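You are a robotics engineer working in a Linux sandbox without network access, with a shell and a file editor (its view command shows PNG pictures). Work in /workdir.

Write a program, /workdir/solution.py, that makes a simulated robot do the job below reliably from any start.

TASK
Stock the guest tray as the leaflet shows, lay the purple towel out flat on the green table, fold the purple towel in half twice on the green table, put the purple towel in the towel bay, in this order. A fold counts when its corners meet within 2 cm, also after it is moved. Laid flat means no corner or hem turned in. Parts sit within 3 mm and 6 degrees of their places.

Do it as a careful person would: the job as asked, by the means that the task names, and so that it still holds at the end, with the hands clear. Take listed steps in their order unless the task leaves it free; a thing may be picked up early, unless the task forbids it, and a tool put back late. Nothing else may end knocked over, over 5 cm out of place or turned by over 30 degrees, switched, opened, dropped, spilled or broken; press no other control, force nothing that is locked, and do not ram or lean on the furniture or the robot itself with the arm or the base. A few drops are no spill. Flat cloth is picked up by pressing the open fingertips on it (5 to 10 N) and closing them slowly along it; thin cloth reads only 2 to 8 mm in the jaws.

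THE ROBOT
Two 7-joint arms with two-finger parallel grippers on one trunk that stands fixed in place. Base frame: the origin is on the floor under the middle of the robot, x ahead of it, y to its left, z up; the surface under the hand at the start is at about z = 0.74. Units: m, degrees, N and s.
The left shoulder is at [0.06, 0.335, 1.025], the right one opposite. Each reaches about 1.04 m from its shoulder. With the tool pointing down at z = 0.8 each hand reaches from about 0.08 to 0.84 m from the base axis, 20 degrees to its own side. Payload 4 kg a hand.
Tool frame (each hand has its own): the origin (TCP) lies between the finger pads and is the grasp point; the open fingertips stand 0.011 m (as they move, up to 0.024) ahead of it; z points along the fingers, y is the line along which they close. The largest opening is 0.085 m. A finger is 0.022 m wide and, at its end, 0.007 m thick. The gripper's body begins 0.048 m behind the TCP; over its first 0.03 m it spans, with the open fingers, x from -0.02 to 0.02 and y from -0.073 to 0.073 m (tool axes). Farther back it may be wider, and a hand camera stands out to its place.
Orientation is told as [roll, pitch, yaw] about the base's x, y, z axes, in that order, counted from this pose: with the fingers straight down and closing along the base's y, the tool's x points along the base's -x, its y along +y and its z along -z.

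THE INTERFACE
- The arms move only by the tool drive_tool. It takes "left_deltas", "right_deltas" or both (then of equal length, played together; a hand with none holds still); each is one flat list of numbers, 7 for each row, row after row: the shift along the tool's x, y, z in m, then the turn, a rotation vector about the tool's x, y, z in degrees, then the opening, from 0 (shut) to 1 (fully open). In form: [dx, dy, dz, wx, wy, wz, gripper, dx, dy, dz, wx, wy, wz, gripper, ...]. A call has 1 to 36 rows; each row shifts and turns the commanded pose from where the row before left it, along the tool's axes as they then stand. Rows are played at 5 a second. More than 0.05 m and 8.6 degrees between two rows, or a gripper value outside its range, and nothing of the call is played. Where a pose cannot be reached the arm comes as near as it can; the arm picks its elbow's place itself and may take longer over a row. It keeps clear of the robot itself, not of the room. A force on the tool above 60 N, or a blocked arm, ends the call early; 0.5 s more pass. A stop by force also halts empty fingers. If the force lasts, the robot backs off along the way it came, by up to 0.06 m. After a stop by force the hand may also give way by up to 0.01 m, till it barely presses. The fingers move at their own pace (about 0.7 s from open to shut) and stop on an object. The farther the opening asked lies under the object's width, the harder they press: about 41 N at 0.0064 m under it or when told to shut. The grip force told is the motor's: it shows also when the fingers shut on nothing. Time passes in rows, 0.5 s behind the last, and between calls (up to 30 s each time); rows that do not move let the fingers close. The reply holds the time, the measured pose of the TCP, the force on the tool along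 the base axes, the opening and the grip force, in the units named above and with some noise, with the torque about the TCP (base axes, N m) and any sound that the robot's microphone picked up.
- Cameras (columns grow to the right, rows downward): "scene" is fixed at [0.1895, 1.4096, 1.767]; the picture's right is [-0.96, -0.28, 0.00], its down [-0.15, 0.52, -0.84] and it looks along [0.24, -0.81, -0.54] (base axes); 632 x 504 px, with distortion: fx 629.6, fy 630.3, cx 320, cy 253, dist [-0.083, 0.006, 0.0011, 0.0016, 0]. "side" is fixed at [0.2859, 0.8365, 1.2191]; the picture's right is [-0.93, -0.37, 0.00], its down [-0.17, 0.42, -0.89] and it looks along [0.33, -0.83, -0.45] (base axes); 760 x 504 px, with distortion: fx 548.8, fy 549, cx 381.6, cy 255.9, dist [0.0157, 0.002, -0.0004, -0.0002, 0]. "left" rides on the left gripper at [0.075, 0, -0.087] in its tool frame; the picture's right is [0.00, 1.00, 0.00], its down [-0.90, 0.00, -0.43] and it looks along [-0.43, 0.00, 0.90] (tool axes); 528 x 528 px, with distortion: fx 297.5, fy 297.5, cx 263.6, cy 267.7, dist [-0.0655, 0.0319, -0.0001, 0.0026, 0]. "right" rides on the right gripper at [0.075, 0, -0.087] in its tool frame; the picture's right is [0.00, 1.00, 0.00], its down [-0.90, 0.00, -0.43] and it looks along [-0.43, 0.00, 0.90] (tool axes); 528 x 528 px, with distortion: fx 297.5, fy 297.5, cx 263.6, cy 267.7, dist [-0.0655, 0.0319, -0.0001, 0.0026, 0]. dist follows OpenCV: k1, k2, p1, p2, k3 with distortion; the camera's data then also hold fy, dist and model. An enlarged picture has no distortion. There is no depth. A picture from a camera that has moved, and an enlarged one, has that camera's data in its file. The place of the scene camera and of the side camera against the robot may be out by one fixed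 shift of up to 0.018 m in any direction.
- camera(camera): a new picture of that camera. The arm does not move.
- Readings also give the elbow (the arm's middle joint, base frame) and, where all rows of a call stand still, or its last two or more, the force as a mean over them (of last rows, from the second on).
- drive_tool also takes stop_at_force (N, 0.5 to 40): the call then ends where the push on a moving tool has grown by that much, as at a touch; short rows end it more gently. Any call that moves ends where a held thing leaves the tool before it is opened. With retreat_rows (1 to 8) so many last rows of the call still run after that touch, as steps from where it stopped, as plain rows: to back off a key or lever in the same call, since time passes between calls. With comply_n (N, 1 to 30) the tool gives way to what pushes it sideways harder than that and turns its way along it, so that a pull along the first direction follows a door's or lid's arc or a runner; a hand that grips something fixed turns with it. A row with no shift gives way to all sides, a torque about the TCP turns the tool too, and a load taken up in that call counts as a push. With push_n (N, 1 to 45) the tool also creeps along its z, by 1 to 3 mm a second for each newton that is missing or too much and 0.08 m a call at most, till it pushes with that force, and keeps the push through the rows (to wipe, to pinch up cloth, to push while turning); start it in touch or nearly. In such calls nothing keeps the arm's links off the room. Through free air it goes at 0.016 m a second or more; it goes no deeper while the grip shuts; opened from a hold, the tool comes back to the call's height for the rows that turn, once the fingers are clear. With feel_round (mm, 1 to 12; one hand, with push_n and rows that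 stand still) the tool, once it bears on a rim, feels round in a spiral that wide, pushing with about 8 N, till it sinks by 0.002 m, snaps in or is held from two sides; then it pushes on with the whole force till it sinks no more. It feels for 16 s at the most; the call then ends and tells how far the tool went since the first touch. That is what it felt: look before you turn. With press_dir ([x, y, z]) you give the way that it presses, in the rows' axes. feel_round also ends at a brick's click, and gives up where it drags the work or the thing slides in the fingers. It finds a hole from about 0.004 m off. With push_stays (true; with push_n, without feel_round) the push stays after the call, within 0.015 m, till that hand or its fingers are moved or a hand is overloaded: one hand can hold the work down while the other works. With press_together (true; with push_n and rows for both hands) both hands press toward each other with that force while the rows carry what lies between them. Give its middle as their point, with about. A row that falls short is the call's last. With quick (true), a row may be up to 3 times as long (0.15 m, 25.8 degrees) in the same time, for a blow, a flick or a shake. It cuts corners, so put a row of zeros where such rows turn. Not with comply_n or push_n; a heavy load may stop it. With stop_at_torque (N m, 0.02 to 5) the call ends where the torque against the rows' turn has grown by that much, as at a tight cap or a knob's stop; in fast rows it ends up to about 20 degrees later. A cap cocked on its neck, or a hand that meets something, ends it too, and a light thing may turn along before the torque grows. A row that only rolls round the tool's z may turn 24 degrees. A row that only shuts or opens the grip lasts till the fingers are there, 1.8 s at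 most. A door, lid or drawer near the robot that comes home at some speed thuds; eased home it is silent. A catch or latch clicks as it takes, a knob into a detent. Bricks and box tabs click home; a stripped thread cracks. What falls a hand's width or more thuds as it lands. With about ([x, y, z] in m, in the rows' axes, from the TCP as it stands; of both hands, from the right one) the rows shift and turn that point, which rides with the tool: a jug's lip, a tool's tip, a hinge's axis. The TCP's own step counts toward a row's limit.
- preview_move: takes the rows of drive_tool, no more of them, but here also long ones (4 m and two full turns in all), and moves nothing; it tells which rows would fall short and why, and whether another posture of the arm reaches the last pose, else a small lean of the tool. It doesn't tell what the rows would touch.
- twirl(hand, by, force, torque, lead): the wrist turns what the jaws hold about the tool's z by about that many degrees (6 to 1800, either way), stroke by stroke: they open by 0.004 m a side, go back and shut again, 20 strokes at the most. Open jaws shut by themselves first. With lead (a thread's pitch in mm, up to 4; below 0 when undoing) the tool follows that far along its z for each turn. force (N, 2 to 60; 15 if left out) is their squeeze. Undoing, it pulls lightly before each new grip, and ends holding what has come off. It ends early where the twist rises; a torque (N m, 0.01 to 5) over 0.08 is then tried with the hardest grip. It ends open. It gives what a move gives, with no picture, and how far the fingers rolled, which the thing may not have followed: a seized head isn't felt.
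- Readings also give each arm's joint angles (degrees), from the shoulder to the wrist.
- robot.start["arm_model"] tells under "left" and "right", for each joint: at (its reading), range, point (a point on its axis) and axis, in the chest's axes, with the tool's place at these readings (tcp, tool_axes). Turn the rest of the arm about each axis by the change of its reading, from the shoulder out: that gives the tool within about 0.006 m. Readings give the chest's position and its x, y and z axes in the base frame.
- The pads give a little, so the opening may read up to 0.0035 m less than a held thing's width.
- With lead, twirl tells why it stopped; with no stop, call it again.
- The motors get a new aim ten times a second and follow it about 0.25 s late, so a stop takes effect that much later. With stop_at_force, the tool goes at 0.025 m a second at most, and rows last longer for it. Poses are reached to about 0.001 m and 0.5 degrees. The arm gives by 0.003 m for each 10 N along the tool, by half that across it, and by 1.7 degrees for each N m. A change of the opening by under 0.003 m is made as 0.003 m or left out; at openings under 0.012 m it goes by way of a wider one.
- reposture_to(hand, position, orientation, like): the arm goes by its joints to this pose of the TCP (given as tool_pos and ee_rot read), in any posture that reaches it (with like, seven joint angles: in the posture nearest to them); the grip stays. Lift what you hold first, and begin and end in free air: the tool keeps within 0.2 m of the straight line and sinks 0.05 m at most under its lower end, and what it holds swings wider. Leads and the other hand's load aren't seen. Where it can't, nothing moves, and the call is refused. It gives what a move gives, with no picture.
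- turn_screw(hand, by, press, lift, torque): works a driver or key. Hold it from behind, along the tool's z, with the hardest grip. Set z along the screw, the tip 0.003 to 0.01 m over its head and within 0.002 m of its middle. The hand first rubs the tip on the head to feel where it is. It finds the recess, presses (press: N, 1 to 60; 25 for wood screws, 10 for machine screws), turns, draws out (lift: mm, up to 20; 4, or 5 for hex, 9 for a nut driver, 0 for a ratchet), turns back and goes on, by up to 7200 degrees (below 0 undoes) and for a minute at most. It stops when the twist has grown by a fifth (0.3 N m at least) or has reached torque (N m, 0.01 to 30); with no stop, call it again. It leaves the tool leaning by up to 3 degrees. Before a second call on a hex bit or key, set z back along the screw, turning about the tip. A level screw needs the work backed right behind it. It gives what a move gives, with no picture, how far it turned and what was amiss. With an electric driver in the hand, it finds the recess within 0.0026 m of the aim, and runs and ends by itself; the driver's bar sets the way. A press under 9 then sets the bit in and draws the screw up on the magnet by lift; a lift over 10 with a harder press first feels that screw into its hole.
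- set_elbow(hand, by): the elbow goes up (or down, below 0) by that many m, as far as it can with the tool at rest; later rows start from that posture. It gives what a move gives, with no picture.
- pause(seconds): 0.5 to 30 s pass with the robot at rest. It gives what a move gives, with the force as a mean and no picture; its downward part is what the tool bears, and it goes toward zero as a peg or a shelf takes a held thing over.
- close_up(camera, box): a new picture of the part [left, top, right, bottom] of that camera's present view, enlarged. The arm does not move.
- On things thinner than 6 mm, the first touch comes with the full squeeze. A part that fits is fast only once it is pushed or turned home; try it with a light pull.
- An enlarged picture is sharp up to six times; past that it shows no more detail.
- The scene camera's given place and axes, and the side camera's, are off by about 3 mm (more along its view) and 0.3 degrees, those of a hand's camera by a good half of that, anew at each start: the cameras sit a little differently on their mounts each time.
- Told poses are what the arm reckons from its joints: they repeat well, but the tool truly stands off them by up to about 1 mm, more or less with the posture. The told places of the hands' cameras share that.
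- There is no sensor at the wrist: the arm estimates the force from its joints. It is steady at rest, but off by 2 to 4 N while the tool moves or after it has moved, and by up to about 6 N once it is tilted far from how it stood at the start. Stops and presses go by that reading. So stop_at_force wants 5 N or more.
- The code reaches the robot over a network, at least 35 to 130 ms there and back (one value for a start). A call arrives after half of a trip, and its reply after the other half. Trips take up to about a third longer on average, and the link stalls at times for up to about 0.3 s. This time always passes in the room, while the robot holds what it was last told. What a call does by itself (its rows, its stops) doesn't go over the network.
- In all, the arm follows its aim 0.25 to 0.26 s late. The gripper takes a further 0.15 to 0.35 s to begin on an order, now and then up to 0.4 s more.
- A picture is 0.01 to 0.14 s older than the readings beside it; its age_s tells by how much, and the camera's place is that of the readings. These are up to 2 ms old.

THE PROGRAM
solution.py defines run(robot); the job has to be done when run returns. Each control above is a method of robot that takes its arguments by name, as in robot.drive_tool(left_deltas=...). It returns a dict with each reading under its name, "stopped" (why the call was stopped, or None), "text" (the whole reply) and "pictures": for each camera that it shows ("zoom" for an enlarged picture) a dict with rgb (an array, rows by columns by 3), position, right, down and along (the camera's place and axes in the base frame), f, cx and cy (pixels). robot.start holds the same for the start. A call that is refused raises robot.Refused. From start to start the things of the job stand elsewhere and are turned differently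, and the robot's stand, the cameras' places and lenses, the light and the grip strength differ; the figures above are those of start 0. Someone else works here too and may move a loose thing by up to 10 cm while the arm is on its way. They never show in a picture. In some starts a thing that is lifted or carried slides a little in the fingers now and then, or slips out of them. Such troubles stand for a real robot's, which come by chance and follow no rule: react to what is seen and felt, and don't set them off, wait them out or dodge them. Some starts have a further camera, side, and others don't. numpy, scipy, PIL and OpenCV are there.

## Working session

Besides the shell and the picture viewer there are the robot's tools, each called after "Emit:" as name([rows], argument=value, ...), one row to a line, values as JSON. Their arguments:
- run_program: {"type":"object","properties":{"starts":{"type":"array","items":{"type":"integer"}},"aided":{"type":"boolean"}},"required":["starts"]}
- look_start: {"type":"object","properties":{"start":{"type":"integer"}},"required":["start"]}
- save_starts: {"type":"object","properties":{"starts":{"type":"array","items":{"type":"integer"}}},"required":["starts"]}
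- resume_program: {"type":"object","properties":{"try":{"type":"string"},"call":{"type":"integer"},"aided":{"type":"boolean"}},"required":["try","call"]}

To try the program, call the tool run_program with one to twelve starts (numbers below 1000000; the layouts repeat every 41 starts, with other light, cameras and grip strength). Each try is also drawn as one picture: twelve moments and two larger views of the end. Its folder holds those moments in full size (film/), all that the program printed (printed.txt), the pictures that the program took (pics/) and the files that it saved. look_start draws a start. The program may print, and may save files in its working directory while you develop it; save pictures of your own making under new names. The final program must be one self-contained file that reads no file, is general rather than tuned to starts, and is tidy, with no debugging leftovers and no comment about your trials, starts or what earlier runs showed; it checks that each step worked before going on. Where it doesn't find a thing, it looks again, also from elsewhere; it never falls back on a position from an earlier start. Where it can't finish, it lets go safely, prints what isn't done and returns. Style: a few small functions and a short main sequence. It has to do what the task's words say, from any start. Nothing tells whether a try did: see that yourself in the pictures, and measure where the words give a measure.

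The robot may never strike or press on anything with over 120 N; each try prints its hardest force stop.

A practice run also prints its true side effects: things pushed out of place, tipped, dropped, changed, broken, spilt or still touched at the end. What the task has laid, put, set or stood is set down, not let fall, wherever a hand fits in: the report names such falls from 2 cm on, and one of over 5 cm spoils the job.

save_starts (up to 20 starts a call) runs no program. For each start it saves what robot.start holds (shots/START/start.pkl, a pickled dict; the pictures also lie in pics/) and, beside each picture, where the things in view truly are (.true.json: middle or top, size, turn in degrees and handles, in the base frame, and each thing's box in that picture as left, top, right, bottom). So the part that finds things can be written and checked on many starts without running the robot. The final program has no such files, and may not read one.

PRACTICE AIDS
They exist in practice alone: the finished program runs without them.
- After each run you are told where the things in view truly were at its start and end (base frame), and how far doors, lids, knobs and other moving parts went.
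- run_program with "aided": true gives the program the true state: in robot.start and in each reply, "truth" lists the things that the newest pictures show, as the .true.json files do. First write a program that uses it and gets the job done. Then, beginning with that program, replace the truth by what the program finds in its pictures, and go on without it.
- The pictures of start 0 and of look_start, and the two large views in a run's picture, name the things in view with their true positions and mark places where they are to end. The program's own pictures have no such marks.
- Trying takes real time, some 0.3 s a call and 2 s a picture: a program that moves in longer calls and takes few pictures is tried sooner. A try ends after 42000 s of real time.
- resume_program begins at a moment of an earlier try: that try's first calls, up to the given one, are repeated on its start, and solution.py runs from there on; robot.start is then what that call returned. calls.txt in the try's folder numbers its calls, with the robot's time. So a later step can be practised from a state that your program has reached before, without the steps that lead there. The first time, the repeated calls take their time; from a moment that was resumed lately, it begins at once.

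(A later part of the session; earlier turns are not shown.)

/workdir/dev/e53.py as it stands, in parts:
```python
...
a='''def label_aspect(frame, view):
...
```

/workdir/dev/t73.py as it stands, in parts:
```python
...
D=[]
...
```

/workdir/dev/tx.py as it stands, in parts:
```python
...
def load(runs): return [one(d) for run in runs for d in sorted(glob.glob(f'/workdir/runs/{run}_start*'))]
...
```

```bash
cd /workdir; cat src/y_dev.py src/y_trial.py src/y_var.py dev/mkvar.py dev/mkres.py dev/tx.py; ls dev
```

```text
import time, pickle, traceback  #dev
DEV = {'n': 0, 't0': time.time(), 'scene': None, 'last': {}}  #dev
def show(T):  #dev
    return '%s yaw %.1f tilt %.1f' % (np.round(T[:3, 3] * 1000, 1), heading(T[:3, 0]), angle_between(T[:3, 2], Z))  #dev
def note(*a):  #dev
    s = DEV['scene']  #dev
    if s: print('[%d %.0f %.0f]' % (DEV['n'], s.arms.latest['clock'], time.time() - DEV['t0']), *a, file=open('log.txt', 'a'), flush=True)  #dev
def watch(scene):  #dev
    DEV['rng'] = np.random.default_rng(int(abs(sum(scene.arms.latest['left_tool_pos'])) * 1e4)); DEV['scene'] = scene; call = scene.arms.call  #dev
    choose(scene)  #dev
    def spy(control, **k):  #dev
        DEV['n'] += 1; r = call(control, **k)  #dev
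        if control == 'camera': DEV['shot'] = r['pictures'][k['camera']]  #dev
        for t in r.get('truth') or []:  #dev
            if 'centre' in t:  #dev
                old = DEV['last'].setdefault(t['name'], []); held = [h.load.name for h in scene.arms.hands if h.load]  #dev
                if old and min(distance(o, t['centre']) for o in old) > 0.01 and not held and DEV['n'] > 3 and 'towel' not in t['name']: note('TRUTH moved', t['name'], t['centre'], t.get('yaw'), t.get('tilt'))  #dev
                old.append(t['centre'])  #dev
                if 'lid' in t['name'] and t.get('tilt', 0) > 100: DEV['flipped'] = True  #dev
        DEV['truth'] = r.get('truth') or DEV.get('truth'); DEV['all'] = (DEV.get('all', []) + [(DEV['n'], r.get('truth'))] * (control == 'camera'))[-6:]  #dev
        return r  #dev
    scene.arms.call = spy  #dev
def truly(scene, part, frame):  #dev
    m = place(frame, part.shape.middle); ts = [t for t in DEV.get('truth') or [] if 'centre' in t and 'size' in t and abs(t['size'][0] - part.shape.size[0]) < 0.0016 and abs(t['size'][2] - part.shape.size[2]) < 0.002]  #dev
    if not ts: return ''  #dev
    t = min(ts, key=lambda t: distance(m, t['centre'])); return 'TRUE err %s yaw %s tilt %s z %s' % (np.round((m - t['centre']) * 1000, 1), t['yaw'], t['tilt'], t['centre'][2])  #dev
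def keep(view, name, items):  #dev
    s = DEV['scene']  #dev
    pickle.dump(dict(truth=DEV.get('truth'), widths={h.name: h.reading('width') for h in s.arms.hands}, rgb=np.uint8(np.clip(view.rgb * 200, 0, 255)), position=view.position, matrix=view.matrix, free=np.packbits(view.free), items=[([k for k, v in globals().items() if v is a][0], b) for a, b in items], held={h.name: h.held for h in s.arms.hands}, tools={h.name: h.measured() for h in s.arms.hands}), open('v%03d_%s.pkl' % (DEV['n'], name.replace(' ', '')), 'wb'))  #dev
def rel(F, E, axes):  #dev
    return '%s r%s' % (np.round((F[:3, 3] - E[:3, 3]) @ axes * 1000, 1), np.round(rotvec(F[:3, :3] @ E[:3, :3].T) @ axes, 1))  #dev
def dump(scene):  #dev
    pickle.dump(dict(all=DEV.get('all'), latest={k: v for k, v in scene.arms.latest.items() if k != 'pictures'}, things=[(t.name, t.frame, t.lost, getattr(t, 'seated', None)) for t in [scene.tray, scene.board, scene.leaflet, *scene.parts]], holders=[t.frame for t in scene.holders], maps=[np.packbits(m > 0) for m in (scene.table, scene.bare, scene.towel)], mounts={h.name: m for h, m in scene.mounts.items()}, balances={h.name: m for h, m in scene.balances.items()}), open('s%03d.pkl' % DEV['n'], 'wb'))  #dev
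def tnote(tag, what=None, views=None):  #dev
    s = DEV['scene']  #dev
    if not s: return  #dev
    if DEV['film'] and not views and (DEV['film'] is True or tag in DEV['film']):  #dev
        p = s.arms.robot.start['pictures']; cam = 'side' if 'side' in p else 'scene'; p = p[cam]  #dev
        low = min(s.arms.hands, key=lambda h: h.aim[2, 3]).aim[:3, 3]; c = np.array([p['right'], p['down'], p['along']]) @ (low - (0, 0, 0.04) - p['position'])  #dev
        u, v, h = p['f'] * c[0] / c[2] + p['cx'], p['f'] * c[1] / c[2] + p['cy'], p['f'] * 0.15 / c[2]; H, W = p['rgb'].shape[:2]  #dev
        with suppress(Trouble): cv2.imwrite('t%03d_%s.jpg' % (DEV['n'], tag.replace(' ', '')), cv2.resize(s.arms.call('close_up', camera=cam, box=[int(max(0, u - 1.3 * h)), int(max(0, v - h)), int(min(W, u + 1.3 * h)), int(min(H, v + h))])['pictures']['zoom']['rgb'][..., 2::-1], (416, 320), interpolation=cv2.INTER_AREA))  #dev
    if not views and tag in DEV.get('own', ()):  #dev
        h = min(s.arms.hands, key=lambda h: h.aim[2, 3]); cv2.imwrite('t%03d_%s.jpg' % (DEV['n'], tag.replace(' ', '')), s.arms.call('camera', camera=h.name)['pictures'][h.name]['rgb'][:440, :, 2::-1])  #dev
    t = [t for t in DEV.get('truth') or [] if t['name'] == 'purple towel' and 'own_corners' in t]  #dev
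    note('TOWEL', tag, *([np.int32(np.round(what.corners[:, :2] * 1000)).tolist(), np.int32(what.lengths * 1000), round(what.area, 4)] if views else [what or '']))  #dev
    if t: note('   true', np.int32(np.round(np.array(t[0]['own_corners']) * 1000)).tolist(), t[0]['lies_open'], t[0]['top_z'])  #dev
    if views: pickle.dump(dict(true=t and t[0]['own_corners'], towel=GRID[s.towel].mean(0), views=[(np.uint8(np.clip(v.rgb * 200, 0, 255)), v.position, v.matrix, np.packbits(v.free)) for v in views]), open('w%03d.pkl' % DEV['n'], 'wb'))  #dev
    if views:  #dev
        c = what.middle; g = c + np.arange(0.2, -0.2, -0.001)[:, None, None] * X + np.arange(0.2, -0.2, -0.001)[:, None] * Y + 0.01 * Z  #dev
        im = np.uint8(np.clip(overhead(views, [v.rgb * v.free[..., None] for v in views], g[..., None, :].repeat(1, 2)[:, :, 0]) if 0 else sum(sample(v.rgb * v.free[..., None], v.project(g)) for v in views) / np.maximum(sum(v.sees(g) * 1.0 for v in views), 1)[..., None], 0, 1) * 255).copy()  #dev
        px = lambda q: (int(200 - (q[1] - c[1]) * 1000), int(200 - (q[0] - c[0]) * 1000))  #dev
        for q in what.corners: cv2.circle(im, px(q), 3, (255, 255, 0), 1)  #dev
        for q in (t[0]['own_corners'] if t else []): cv2.circle(im, px(q), 2, (255, 0, 0), -1)  #dev
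        cv2.imwrite('t%03d_%s.jpg' % (DEV['n'], tag), im[..., ::-1])  #dev
def fault(part):  #dev
    if part.shape in (DISH, LID) and DEV['rng'].random() < DEV['faults'] and not DEV.get(part.name): DEV[part.name] = 1; note('INJECT fault', part.name); return True  #dev
def inject(arms, options):  #dev
    for hand in arms.hands:  #dev
        if DEV.get('fresh') and isinstance(hand.load, Part) and hand.rows:  #dev
            DEV['fresh'] = False; k = int(DEV['rng'].integers(5, 15)); n = DEV.setdefault('slips ' + hand.load.name, [0])  #dev
            if DEV.get('flip') and hand.load.shape is LID and n[0] < 4 and not DEV.get('flipped') and len(hand.rows) > k + 1 and DEV['rng'].random() < 0.7:  #dev
                n[0] += 1; k = int(DEV['rng'].integers(4, len(hand.rows) - 1)); g = hand.rows[k][6]; rows = hand.rows[:k] + [[0, 0, -0.02, 0, 0, 0, g]] * 2 + [[0, 0, 0, 0, 8.5, 0, g]] * 9 + [[0, 0, 0, 0, 0, 0, 0.9]] * 4 + [[0, 0, 0, 0, -8.5, 0, 0.9]] * 9; hand.opening = 0.9 * JAWS  #dev
                for i in range(0, len(rows), 36): arms.call('drive_tool', **{hand.name + '_deltas': [float(v) for r in rows[i:i + 36] for v in r]})  #dev
                hand.resume(); note('INJECT flip', hand.name, 'row', k, show(hand.aim @ hand.held)); raise Trouble('injected slip')  #dev
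            if DEV['rng'].random() < DEV['slips'] and len(hand.rows) > k + 1 and n[0] < 2:  #dev
                n[0] += 1; rows = hand.rows[:k] + [r[:6] + [min(1, r[6] + 0.15)] for r in hand.rows[k:k + 2]]; hand.opening = rows[-1][6] * JAWS  #dev
                arms.call('drive_tool', **{hand.name + '_deltas': [float(v) for r in rows for v in r]}); hand.resume()  #dev
                note('INJECT slip', hand.load.name, 'row', k, show(hand.aim @ hand.held)); raise Trouble('injected slip')  #dev
def mm(a): return np.int32(np.round(np.array(a) * 1000)).tolist()  #dev
def true_corners():  #dev
    return mm([t for t in DEV.get('truth') or [] if t['name'] == 'purple towel' and 'own_corners' in t][0]['own_corners'])  #dev
def trial(scene):  #dev
    plan = VAR.pop('plan')  #dev
    for name in plan:  #dev
        V = dict(VAR, **VAR['kinds'][name])  #dev
        outline = look_at_towel(scene, 4); before = true_corners()  #dev
        if not outline.measures(SIDE / 2, SIDE / 2, 0.07): return  #dev
        right = unit(np.mean(outline.ends(RIGHT), axis=0) - np.mean(outline.ends(LEFT), axis=0))  #dev
        outward = unit(np.mean(outline.ends(NEAR), axis=0) - np.mean(outline.ends(FAR), axis=0))  #dev
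        edge = outline.edge(outline.middle + V['offset'] * right, outward); obstacles = Obstacles(scene)  #dev
        pinch = max([Pinch(hand, edge, outward, sense, V['bite'], 4) for sense in (1, -1) for hand in [scene.arms.left]], key=lambda p: ease(obstacles, p, [p.start, p.closing(0)]))  #dev
        hand = pinch.hand; park(scene, hand.other)  #dev
        take(scene, [pinch]); pinched = true_corners(); width = hand.reading('width')  #dev
        if V.get('film'): DEV['film'] = True; tnote('p%s' % name); DEV['film'] = ()  #dev
        tips = pinch.edge - pinch.outward * pinch.flap  #dev
        for tool in laying(pinch, outline, tips, outward, STRAIGHT)[0][::-1]: hand.go(tool, stride=0.018)  #dev
        hand.shift(0.04 * Z); hand.play()  #dev
        goal = tips - outward * 0.003  #dev
        way = laying(pinch, outline, goal, outward, V['ending'])[0]  #dev
        hand.go(way[0]).play()  #dev
        for i, tool in enumerate(way[1:]):  #dev
            hand.go(tool, stride=0.015)  #dev
            if V.get('film') and i in (0, 1, 3): hand.play(); DEV['film'] = True; tnote('s%d%s' % (i, name)); DEV['film'] = ()  #dev
        hand.play(); laid = true_corners()  #dev
        let_packet_go(scene, pinch, outward)  #dev
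        note('REP', repr((name, np.round(right[:2], 3).tolist(), before, pinched, laid, true_corners(), round(width, 4))), '#', mm(goal), mm(tips))  #dev
    look_at_towel(scene, 4)  #dev
    if VAR.get('stop'): raise Trouble('trial over')  #dev
DEV.update({'only': ('cup', 'lid', 'tooth'), 'film': (), 'slips': 0, 'flip': False, 'faults': 0, 'goon': False, 'attempts': 12})  #dev
VAR = {}  #dev
def choose(scene):  #dev
    per, keys = {36: {}, 30: {}, 12: {'upend': 72}, 9: {}, 13: {'upend': 72}, 5: {'upend': 12}, 21: {'upend': 12}}, {36: [0.4536, 0.0744, 1.0864, 0.5433, -0.3691, 1.023], 30: [0.441, 0.1282, 1.0441, 0.4638, -0.2844, 1.0443], 12: [0.517, 0.1677, 1.0434, 0.4409, -0.3181, 1.0739], 9: [0.5335, 0.1061, 1.0012, 0.4755, -0.3624, 1.0694], 13: [0.5072, 0.1943, 1.0436, 0.5017, -0.2097, 1.041], 5: [0.5126, 0.1796, 1.0013, 0.4896, -0.2351, 1.0392], 21: [0.4298, 0.1623, 1.093, 0.431, -0.1604, 1.0526]}  #dev
    here = [*scene.arms.latest['left_tool_pos'], *scene.arms.latest['right_tool_pos']]  #dev
    if per: s = min(keys, key=lambda s: distance(keys[s], here)); VAR.update(per[s]); note('VAR', per[s])  #dev
# mkvar.py 'DEV args' 'base dict' start:'dict args' ...  -> src/y_var.py, then builds
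import sys,pickle,os
def mk(dev,base,per):
    keys={s:[round(float(v),4) for v in (lambda d:[*d['left_tool_pos'],*d['right_tool_pos']])(pickle.load(open(f'/workdir/shots/{s}/start.pkl','rb')))] for s in per}
    open('/workdir/src/y_var.py','w').write(f'''DEV.update({dev!r})  #dev
VAR = {base!r}  #dev
def choose(scene):  #dev
    per, keys = {per!r}, {keys!r}  #dev
    here = [*scene.arms.latest['left_tool_pos'], *scene.arms.latest['right_tool_pos']]  #dev
    if per: s = min(keys, key=lambda s: distance(keys[s], here)); VAR.update(per[s]); note('VAR', per[s])  #dev
''')
    os.system('/workdir/build.sh')
TOWEL=dict(only=('towel',), film=(), slips=0, flip=False, faults=0, goon=False, attempts=2)
BASE=dict(inset=0.06,more=0.007,back=0.001,height=0.02,tilt=0,offset=0.01,bite=0.078,shut=0,open=0.06,lead=0.002,skews=(0.018,-0.003))
# solution.py for resume_program: restores a dumped scene and runs a body
import pickle,base64,glob,zlib
from mkvar import *
def res(run,body,var,dev={}):
    mk(dict(TOWEL,**dev),var,{})
    s=pickle.load(open(sorted(glob.glob(f'/workdir/runs/{run}/s0*.pkl'))[0],'rb')); s.pop('all'); s.pop('latest')
    blob=base64.b64encode(zlib.compress(pickle.dumps(s))).decode()
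    open('/workdir/solution.py','a').write('''
import base64,zlib
def run(robot):
    d=pickle.loads(zlib.decompress(base64.b64decode(%r)))
    arms=Arms.__new__(Arms); arms.robot=robot; arms.latest=robot.start if 'left_tool_pos' in robot.start else robot.pause(seconds=0.5)
    arms.left,arms.right=arms.hands=Hand(arms,'left',1),Hand(arms,'right',-1)
    scene=sc=Scene(arms); watch(sc)
    if DEV['film']:
        try: robot.start['pictures']=robot.camera(camera='side')['pictures']
        except robot.Refused: robot.start['pictures']=robot.camera(camera='scene')['pictures']
    for t,(n,F,lost,seated) in zip([sc.tray,sc.board,sc.leaflet,*sc.parts],d['things']):
        t.frame,t.lost=F,lost
        if seated is not None: t.seated=seated
    sc.holders=[Thing('holder',HOLDER,F) for F in d['holders']]
    N=GRID.shape[0]*GRID.shape[1]; sc.table,sc.bare,sc.towel=[np.unpackbits(m)[:N].reshape(GRID.shape[:2])>0 for m in d['maps']]
    sc.mounts={h:d['mounts'][h.name] for h in sc.arms.hands}; sc.balances={h:d['balances'][h.name] for h in sc.arms.hands}
    sc.towel=away_from(arms.right.aim[:3,3]/2+arms.left.aim[:3,3]/2)<0.08
    %s
''' % (blob,body))
# towel experiments, one line a try. Offsets in mm (toward near edge, toward open end) from corner C
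import sys,re,glob,numpy as np
def events(d):
    T=open(d+'/log.txt').read(); L=T.split('\n'); ev=[]
    for a,b in zip(L,L[1:]):
        m=re.search(r'\[(\d+) .*TOWEL (\w+)',a)
        if m and 'true' in b: ev.append((m.group(2),np.array(eval(re.search(r'true (\[\[.*\]\])',b).group(1)),float),a,int(m.group(1))))
    return T,ev
def rel(q,o,ref=None): return (q[:,:2]-(q[2,:2] if ref is None else ref))@np.array([[o[1],-o[0]],o]).T
def worst(q):
    D=np.linalg.norm(q[:,None]-q[None],axis=-1); return max(D[0,1],D[2,3],D[0,3],D[1,2]),D.max()
s=lambda q,k=(0,1,3):' '.join('%3d,%3d'%tuple(np.round(q[i])) for i in k)
def one(d):
    T,ev=events(d); r=dict(name=d.split('/')[-1].replace('_start','_'),var=(re.findall(r'VAR (.*)',T) or [''])[0].replace("'",'').replace(': ','=').replace('0.0','.0'),draws=sum(e[0]=='laid' for e in ev),trouble=len(re.findall('Trouble:',T)))
    m=re.findall(r'AIM (\[\[.*\]\]) (\w)\w* (\S+)',T); t=[i for i,e in enumerate(ev) if e[0]=='turned']
    if m and len(t)>1:
        p=np.array(eval(m[-1][0]),float)[:,:2]; o=(p[1]-p[0])/np.linalg.norm(p[1]-p[0]); i=t[-1]; c0=ev[i-2][1]
        r.update(hand=m[-1][1]+m[-1][2],strip=np.vstack([rel(c0,o,c0[1,:2])[:1],rel(c0,o)[3:]]),w=re.findall(r"', ([0-9.]+)",ev[i-1][2])[0])
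        mid=(p[2]+p[3]+o*45)/2; r['aim']=rel(np.array([c0[1,:2]-2*o*((c0[1,:2]-mid)@o)+(p[3]-p[2])-o*((p[3]-p[2])@o)]),o,c0[2,:2])[0]
        r['fold']=rel(ev[i+1][1],o); r['z']=ev[i+1][1][:,2]-740
    m=re.findall(r'outward \[(.*)\]',T); st=[e for e in ev if e[0]=='stowed']
    if m and st: r['bay']=rel(st[-1][1],np.array(list(map(float,m[-1].split())))[:2]); r['zb']=st[-1][1][:,2]-745
    return r
def load(runs): return [one(d) for run in runs for d in sorted(glob.glob(f'/workdir/runs/{run}_start*'))]
if __name__=='__main__':
    for r in load(sys.argv[1:]):
        print(r['name'].ljust(7),'d%d T%d'%(r['draws'],r['trouble']),end=' ')
        if 'fold' in r: print(r['hand'].ljust(3),'AB,DC',s(r['strip'],(0,1)),'| aim',s([r['aim']],(0,)),'| ABD',s(r['fold']),'zB%3d'%r['z'][1],'[%2d %2d]'%worst(r['fold']),end=' ')
        if 'bay' in r: print('| bay',s(r['bay']),'zB%3d'%r['zb'][1],'[%2d %2d]'%worst(r['bay']),end=' ')
        print(r['var'])
ba.py
bg.py
ck.py
col.py
common.py
dc.py
e1.py
e10.py
e11.py
e12.py
e13.py
e14.py
e15.py
e16.py
e2.py
e20.py
e21.py
e3.py
e4.py
e5.py
e53.py
e53b.py
e54.py
e55.py
e56.py
e57.py
e6.py
e60.py
e61.py
e69.py
e7.py
e8.py
e9.py
exp_base.py
ext.py
f2.py
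f3.py
fb.py
fl.py
h_towel_old.py
ih.py
kv.py
labels.pkl
last.py
lib.py
ll.sh
lw.py
mkexp.py
mkres.py
mkvar.py
oh.py
ov.py
ps.py
pw.py
r57.py
r65.py
r68.py
rp.py
rs.py
s1.py
sg.py
sh.sh
sp.py
st.py
st2.py
st3.py
st4.py
sub.py
t1.py
t10.py
t11.py
t12.py
t13.py
t14.py
t15.py
t16.py
t17.py
t18.py
t19.py
t2.py
t20.py
t21.py
t22.py
t23.py
t24.py
t25.py
t26.py
t27.py
t28.py
t29.py
t3.py
t30.py
t31.py
t32.py
t33.py
t34.py
t35.py
t36.py
t37.py
t38.py
t39.py
t4.py
t40.py
t41.py
t42.py
t43.py
t44.py
t45.py
t46.py
t47.py
t48.py
t49.py
t5.py
t50.py
t51.py
t52.py
t53.py
t54.py
t55.py
t56.py
t6.py
t60.py
t61.py
t62.py
t63.py
t64.py
t7.py
t70.py
t71.py
t72.py
t73.py
t74.py
t75.py
t8.py
t80.py
t81.py
t82.py
t83.py
t84.py
t9.py
tl.sh
ts.py
tx.py
tz.py
var.py
x_box.py
xl.sh
y_exp_023.py
y_exp_033.py
y_rel.py
y_trial_old.py
zc.py
zr.py
```

```bash
cd /workdir; python3 - <<'E'
import cv2,glob,numpy as np
rows=[]
for s in (1277,1130,1116):
    f=sorted(glob.glob(f'runs/072_start{s}/pics/*.png'))
    pick=[f[-8],f[-4],f[-3],f[-1]]
    print(pick)
    rows.append(np.hstack([cv2.resize(cv2.imread(p),(480,480)) for p in pick]))
cv2.imwrite('view/a.png',np.vstack(rows))
E
for s in 1277 1130; do tail -42 runs/072_start$s/calls.txt | cut -c1-110 | tail -24; done
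```

```text
['runs/072_start1277/pics/353_left.png', 'runs/072_start1277/pics/364_left.png', 'runs/072_start1277/pics/365_right.png', 'runs/072_start1277/pics/377_right.png']
['runs/072_start1130/pics/426_left.png', 'runs/072_start1130/pics/437_left.png', 'runs/072_start1130/pics/438_right.png', 'runs/072_start1130/pics/450_right.png']
['runs/072_start1116/pics/382_right.png', 'runs/072_start1116/pics/394_left.png', 'runs/072_start1116/pics/395_right.png', 'runs/072_start1116/pics/406_right.png']
311 578.6 s drive_tool
312 582.4 s drive_tool
313 586.4 s drive_tool
314 590.3 s drive_tool
315 592.3 s drive_tool
316 592.3 s camera
317 595.6 s drive_tool
318 595.7 s camera
319 595.7 s camera
320 597.1 s drive_tool
321 597.2 s camera
322 597.2 s camera
323 600.1 s drive_tool
324 603.4 s drive_tool
325 603.5 s camera
326 604.6 s drive_tool
327 608.4 s drive_tool
328 611.4 s drive_tool
329 614.5 s drive_tool
330 618.3 s drive_tool
331 621.2 s drive_tool
332 626.5 s drive_tool
333 626.5 s camera
334 628.7 s drive_tool
382 780.6 s drive_tool
383 784.4 s drive_tool
384 788.5 s drive_tool
385 792.5 s drive_tool
386 794.8 s drive_tool
387 794.9 s camera
388 798.3 s drive_tool
389 798.5 s camera
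390 798.6 s camera
391 800.1 s drive_tool
392 800.2 s camera
393 800.4 s camera
394 803.0 s drive_tool
395 806.5 s drive_tool
396 806.6 s camera
397 807.9 s drive_tool
398 811.7 s drive_tool
399 815.0 s drive_tool
400 821.8 s drive_tool
401 826.0 s drive_tool
402 829.0 s drive_tool
403 835.5 s drive_tool
404 835.6 s camera
405 838.0 s drive_tool
```

View /workdir/view/a.png

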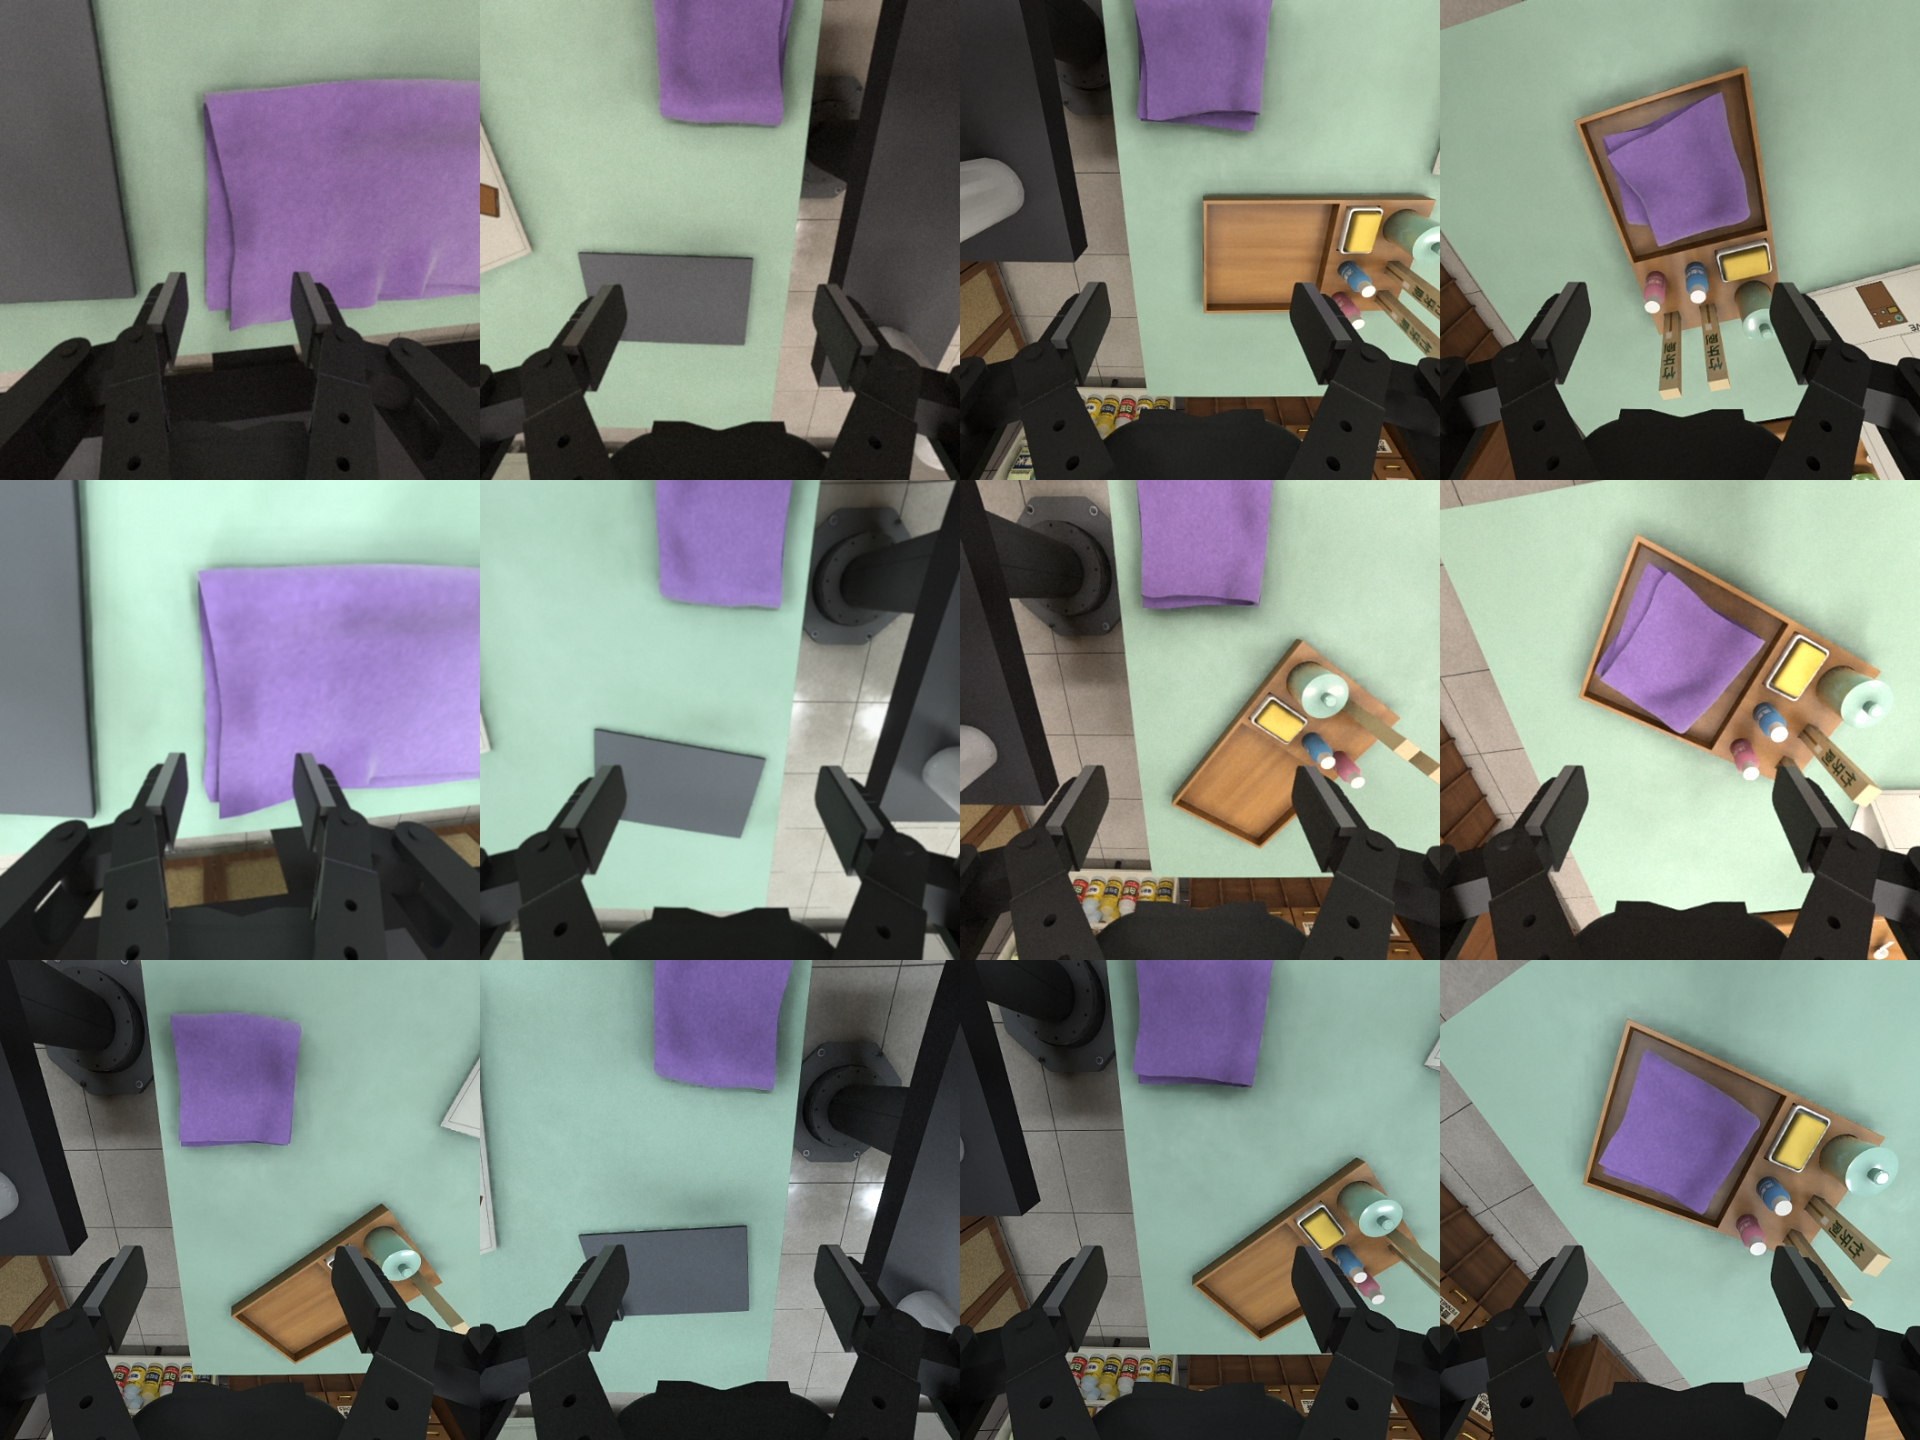

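```bash
cd /workdir; python3 - <<'E'
import cv2,glob,numpy as np,json,re
ims=[]
for s in (1025,1067,1109,1277,1116,1242,1039,1123,1130,1256,1228,1270):
    f=sorted(glob.glob(f'runs/072_start{s}/pics/*.png'))
    # the last single low picture before the bay look = hover before the second fold
    low=[p for p in f[-14:] if json.load(open(p[:-4]+'.json')).get('position',[0,0,9])[2]<0.95]
    p=low[-2]; im=cv2.imread(p)[40:440,60:460].copy(); cv2.putText(im,f'{s} {p[-13:]}',(5,20),0,0.6,(0,0,255),2); ims.append(im)
cv2.imwrite('view/a.png',np.vstack([np.hstack(ims[i:i+4]) for i in (0,4,8)]))
E
cd dev; python3 tx.py 067 070 | cut -c1-200
```

```text
067_399 d2 T2 r1  AB,DC  -2,  7  -3, -5 | aim  -5,  7 | ABD  -1, 11  -5, -1   0, -5 zB 24 [16 16] | bay  -3, 10  -3, -4  -4,  4 zB 24 [13 13] 
067_413 d2 T2 l1  AB,DC   2,  9   1, -3 | aim  -4,  8 | ABD   4, 10   0, -3   4, -3 zB 21 [13 13] | bay   3, 11   0, -9   2,  6 zB 21 [20 20] 
067_425 d2 T3 r1  AB,DC   4, 11   1, -2 | aim  -5,  9 | ABD   4, 12  -2,  5   4, -2 zB 25 [14 14] | bay   6, -4   1, -6  -3,  6 zB 25 [13 13] 
067_430 d2 T0 l1  AB,DC   2, 14   0, -3 | aim  -3, 12 | ABD   1, 14   2,  8   2, -3 zB 20 [17 17] | bay  -4, 24   0, 21  -1, 13 zB 15 [20 24] 
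067_438 d1 T0 l1  AB,DC  -8, 15   2,  1 | aim   2, 17 | ABD   7, 11  10,  5   6,  1 zB 20 [11 13] | bay   6,  6  12, -1   4,  8 zB 20 [12 12] 
067_441 d1 T4 l1  AB,DC   1, 13  -1,  3 | aim  -3, 17 | ABD   7, 10   2,  7   2,  3 zB 21 [ 8 12] | bay   9,  3   4,  0   0,  8 zB 21 [10 10] 
067_445 d2 T1 r1  AB,DC  -4, 11  -2,  0 | aim  -7, 16 | ABD   4, 17   0, 10   1,  1 zB 25 [16 17] | bay   1, 25   6, 16   0, 15 zB 18 [16 25] 
070_495 d2 T0 l1  AB,DC   1, 11   1, -4 | aim  -4,  7 | ABD   3, 10  -4,  2   3, -4 zB 21 [14 14] | bay   0, 10  -3, -7  -1,  1 zB 21 [17 17] 
070_499 d1 T5 r1  AB,DC   4, 15   2, -1 | aim  -3, 11 | ABD   5, 12  -3, 11   4,  0 zB 21 [12 13] | bay   7,  5   3, -1   2,  7 zB 20 [ 7  8] 
070_502 d1 T0 r1  AB,DC   4, 16   1,  1 | aim  -5, 16 | ABD   7, 12   2,  7   5,  2 zB 22 [10 13] | bay   4, 10   3, -2   3,  9 zB 22 [12 12] 
070_505 d1 T3 l1  AB,DC   1, 18   2, -3 | aim  -1,  5 | ABD   7, -4  -2,  5   5, -3 zB 21 [12 12] | bay   7,-13   3, -4   1,  5 zB 22 [19 19] 
070_507 d2 T1 r1  AB,DC   2, 11   5, -4 | aim  -1,  4 | ABD  11,  3   2, -2   7, -4 zB 22 [10 11] | bay   5,  7   0, -3   7,  3 zB 20 [10 10] 
070_512 d2 T0 l1  AB,DC   0, 14  -2, -4 | aim  -5,  7 | ABD   3,  5  -1, -1   0, -4 zB 24 [ 9  9] | bay   4,  2  -3, -3  -4,  8 zB 23 [10 11] 
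070_516 d2 T0 l1  AB,DC   0, 17  -6, -1 | aim  -5,  8 | ABD   4,  6   0,  5  -4,  0 zB 21 [10 10] | bay   1,  6   2,  1  -6,  8 zB 21 [10 10] 
070_520 d1 T0 l1  AB,DC  -1, 13   0,  4 | aim  -2, 14 | ABD   2,  8   1,  2   3,  5 zB 21 [ 6  8] | bay   3,  7   0,  5   2, 10 zB 20 [10 10] 
070_522 d2 T0 l1  AB,DC   4, 18  -1, -1 | aim  -4, 11 | ABD   7,-11   0, -3   2, -1 zB 21 [11 13] | bay   6,-10  -2, -5   0,  9 zB 22 [19 19] 
070_525 d2 T0 r1  AB,DC   0, 14   2, -5 | aim  -1,  6 | ABD   5,  5   2,  0   4, -5 zB 23 [10 10] | bay   6, -1   4, -4  -1,  6 zB 23 [ 9 11] 
070_527 d2 T0 r1  AB,DC  -2, 14  -3, -4 | aim  -4,  8 | ABD   1,  3  -2,  4   0, -3 zB 24 [ 6  7] | bay   1,  6   3,  1   0,  5 zB 23 [ 5  6] 
070_528 d1 T8 r1  AB,DC   2, 13   3,  1 | aim  -2, 12 | ABD   6,  9  -2,  9   6,  1 zB 23 [ 9 11] | bay   5,  7  -1,  5   4,  7 zB 20 [ 8  9] 
```

View /workdir/view/a.png

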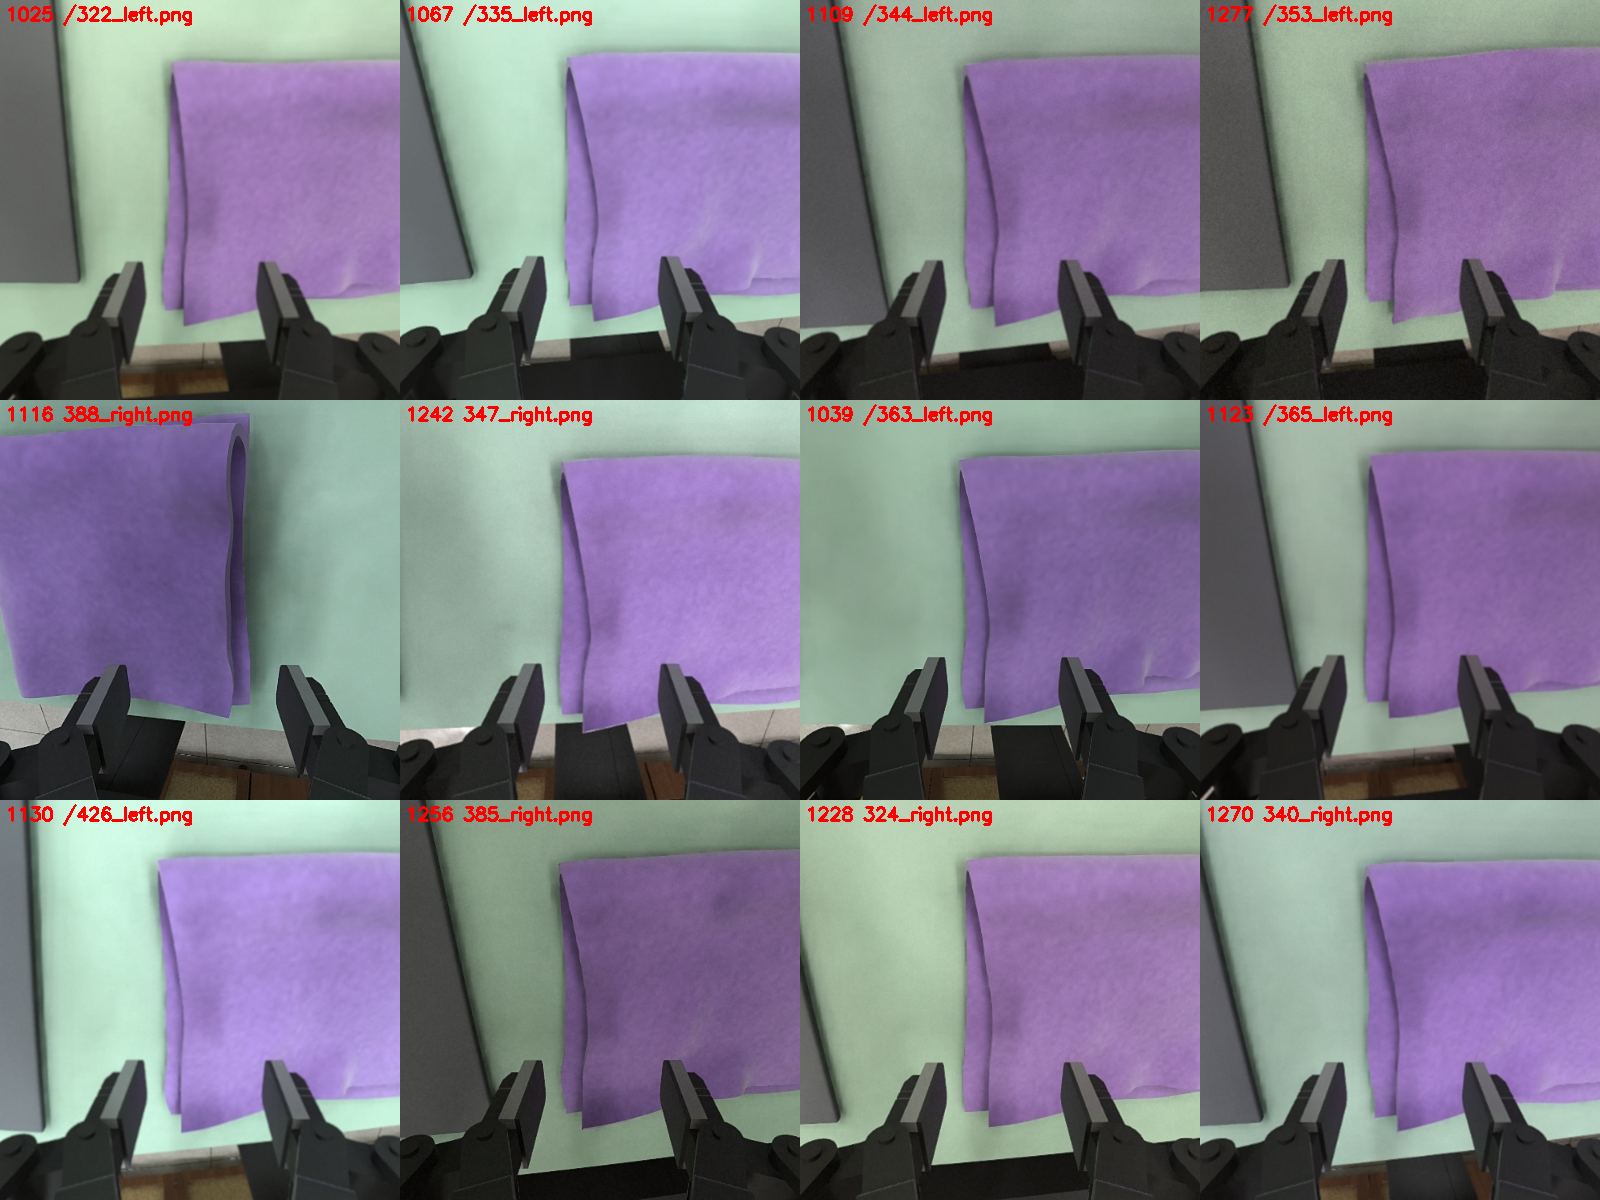

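```bash
cd /workdir/dev; cat > un.py <<'E'
import numpy as np
R={1025:(20,[0.616,-0.471],[[0.572,-0.573,0.757],[0.577,-0.568,0.766],[0.579,-0.569,0.748],[0.582,-0.572,0.753]]),
1067:(103,[0.706,-0.48],[[0.639,-0.562,0.759],[0.638,-0.556,0.765],[0.644,-0.564,0.748],[0.645,-0.574,0.753]]),
1109:(-97,[0.449,-0.487],[[0.368,-0.563,0.757],[0.373,-0.561,0.765],[0.372,-0.559,0.748],[0.375,-0.566,0.753]]),
1277:(-89,[0.492,-0.447],[[0.417,-0.525,0.759],[0.44,-0.526,0.771],[0.42,-0.529,0.748],[0.42,-0.53,0.754]]),
1116:(-48,[0.611,-0.603],[[0.601,-0.715,0.758],[0.586,-0.709,0.769],[0.6,-0.702,0.748],[0.602,-0.71,0.753]]),
1242:(-46,[0.616,-0.624],[[0.503,-0.622,0.757],[0.511,-0.622,0.767],[0.513,-0.615,0.748],[0.507,-0.621,0.752]]),
1039:(-7,[0.647,-0.492],[[0.562,-0.558,0.758],[0.566,-0.554,0.765],[0.563,-0.557,0.748],[0.565,-0.563,0.753]]),
1123:(77,[0.626,-0.323],[[0.532,-0.383,0.758],[0.535,-0.382,0.765],[0.544,-0.38,0.748],[0.537,-0.388,0.753]]),
1130:(-34,[0.561,-0.412],[[0.449,-0.427,0.756],[0.462,-0.405,0.768],[0.454,-0.414,0.748],[0.454,-0.413,0.754]]),
1256:(-32,[0.46,-0.594],[[0.353,-0.629,0.757],[0.36,-0.624,0.771],[0.362,-0.621,0.748],[0.354,-0.627,0.752]]),
1228:(89,[0.695,-0.367],[[0.618,-0.442,0.759],[0.618,-0.441,0.765],[0.621,-0.438,0.748],[0.619,-0.447,0.753]]),
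1270:(105,[0.803,-0.425],[[0.744,-0.518,0.757],[0.74,-0.516,0.763],[0.748,-0.513,0.748],[0.756,-0.52,0.752]])}
def show(R):
  for s,(yaw,m,q) in R.items():
    q=np.array(q)*1000; d=q[:,:2].mean(0)-np.array(m)*1000; a=np.degrees(np.arctan2(d[1],d[0]))+45
    a2=yaw+90*round((a-yaw)/90); o=np.array([np.cos(np.radians(a2)),np.sin(np.radians(a2))])
    r=(q[:,:2]-q[2,:2])@np.array([[o[1],-o[0]],o]).T; D=np.linalg.norm(r[:,None]-r[None],axis=-1)
    print(s,'ABD',' '.join('%3d,%3d'%tuple(np.round(r[i])) for i in (0,1,3)),'zB',int(q[1,2]-745),'[%2d %2d]'%(max(D[0,1],D[2,3],D[0,3],D[1,2]),D.max()),'out',a2,round(a-a2))
if __name__=='__main__': show(R)
E
python3 un.py; cd ..; python3 - <<'E'
import cv2,glob,numpy as np,json,re
rows=[]
for s in (1277,1130,1067):
    f=sorted(glob.glob(f'runs/072_start{s}/pics/*.png'))
    a=cv2.imread(f[-2]); b=cv2.imread(f[-1]); 
    m=cv2.inRange(cv2.cvtColor(b,cv2.COLOR_BGR2HSV),(118,40,40),(150,255,255)); n,l,st,c=cv2.connectedComponentsWithStats(m); i=1+st[1:,4].argmax(); x,y=map(int,c[i])
    rows.append(np.vstack([cv2.resize(a[:420,50:470],(630,630),interpolation=cv2.INTER_CUBIC),cv2.resize(b[y-105:y+105,x-105:x+105],(630,630),interpolation=cv2.INTER_CUBIC)]))
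cv2.imwrite('view/a.png',np.hstack(rows))
E
```

```text
1025 ABD   8,  1   2, -2  -2,  4 zB 21 [10 10] out -70 4
1067 ABD   4, -3   4, -9   1, 10 zB 20 [13 19] out -77 -6
1109 ABD   3,  4  -1,  2  -4,  7 zB 20 [ 7  7] out -97 6
1277 ABD   3, -4 -20, -3   0,  1 zB 26 [23 23] out -89 4
1116 ABD   8, 10  15, -4   4,  7 zB 24 [16 16] out -48 -4
1242 ABD   2, 12  -4,  6   0,  8 zB 22 [ 8 12] out 224 -1
1039 ABD   1,  1  -3, -3  -3,  6 zB 20 [ 6  9] out -97 0
1123 ABD  11,  6   8,  4   5,  9 zB 20 [10 12] out -103 2
1130 ABD  -3, 14  -2,-12   1, -1 zB 23 [25 25] out -124 -10
1256 ABD   3, 12   0,  4   4,  9 zB 26 [10 12] out -122 4
1228 ABD   3,  4   3,  3   2,  9 zB 20 [ 9  9] out -91 1
1270 ABD   5,  4   9,  1  -6,  9 zB 18 [12 16] out -75 -1
```

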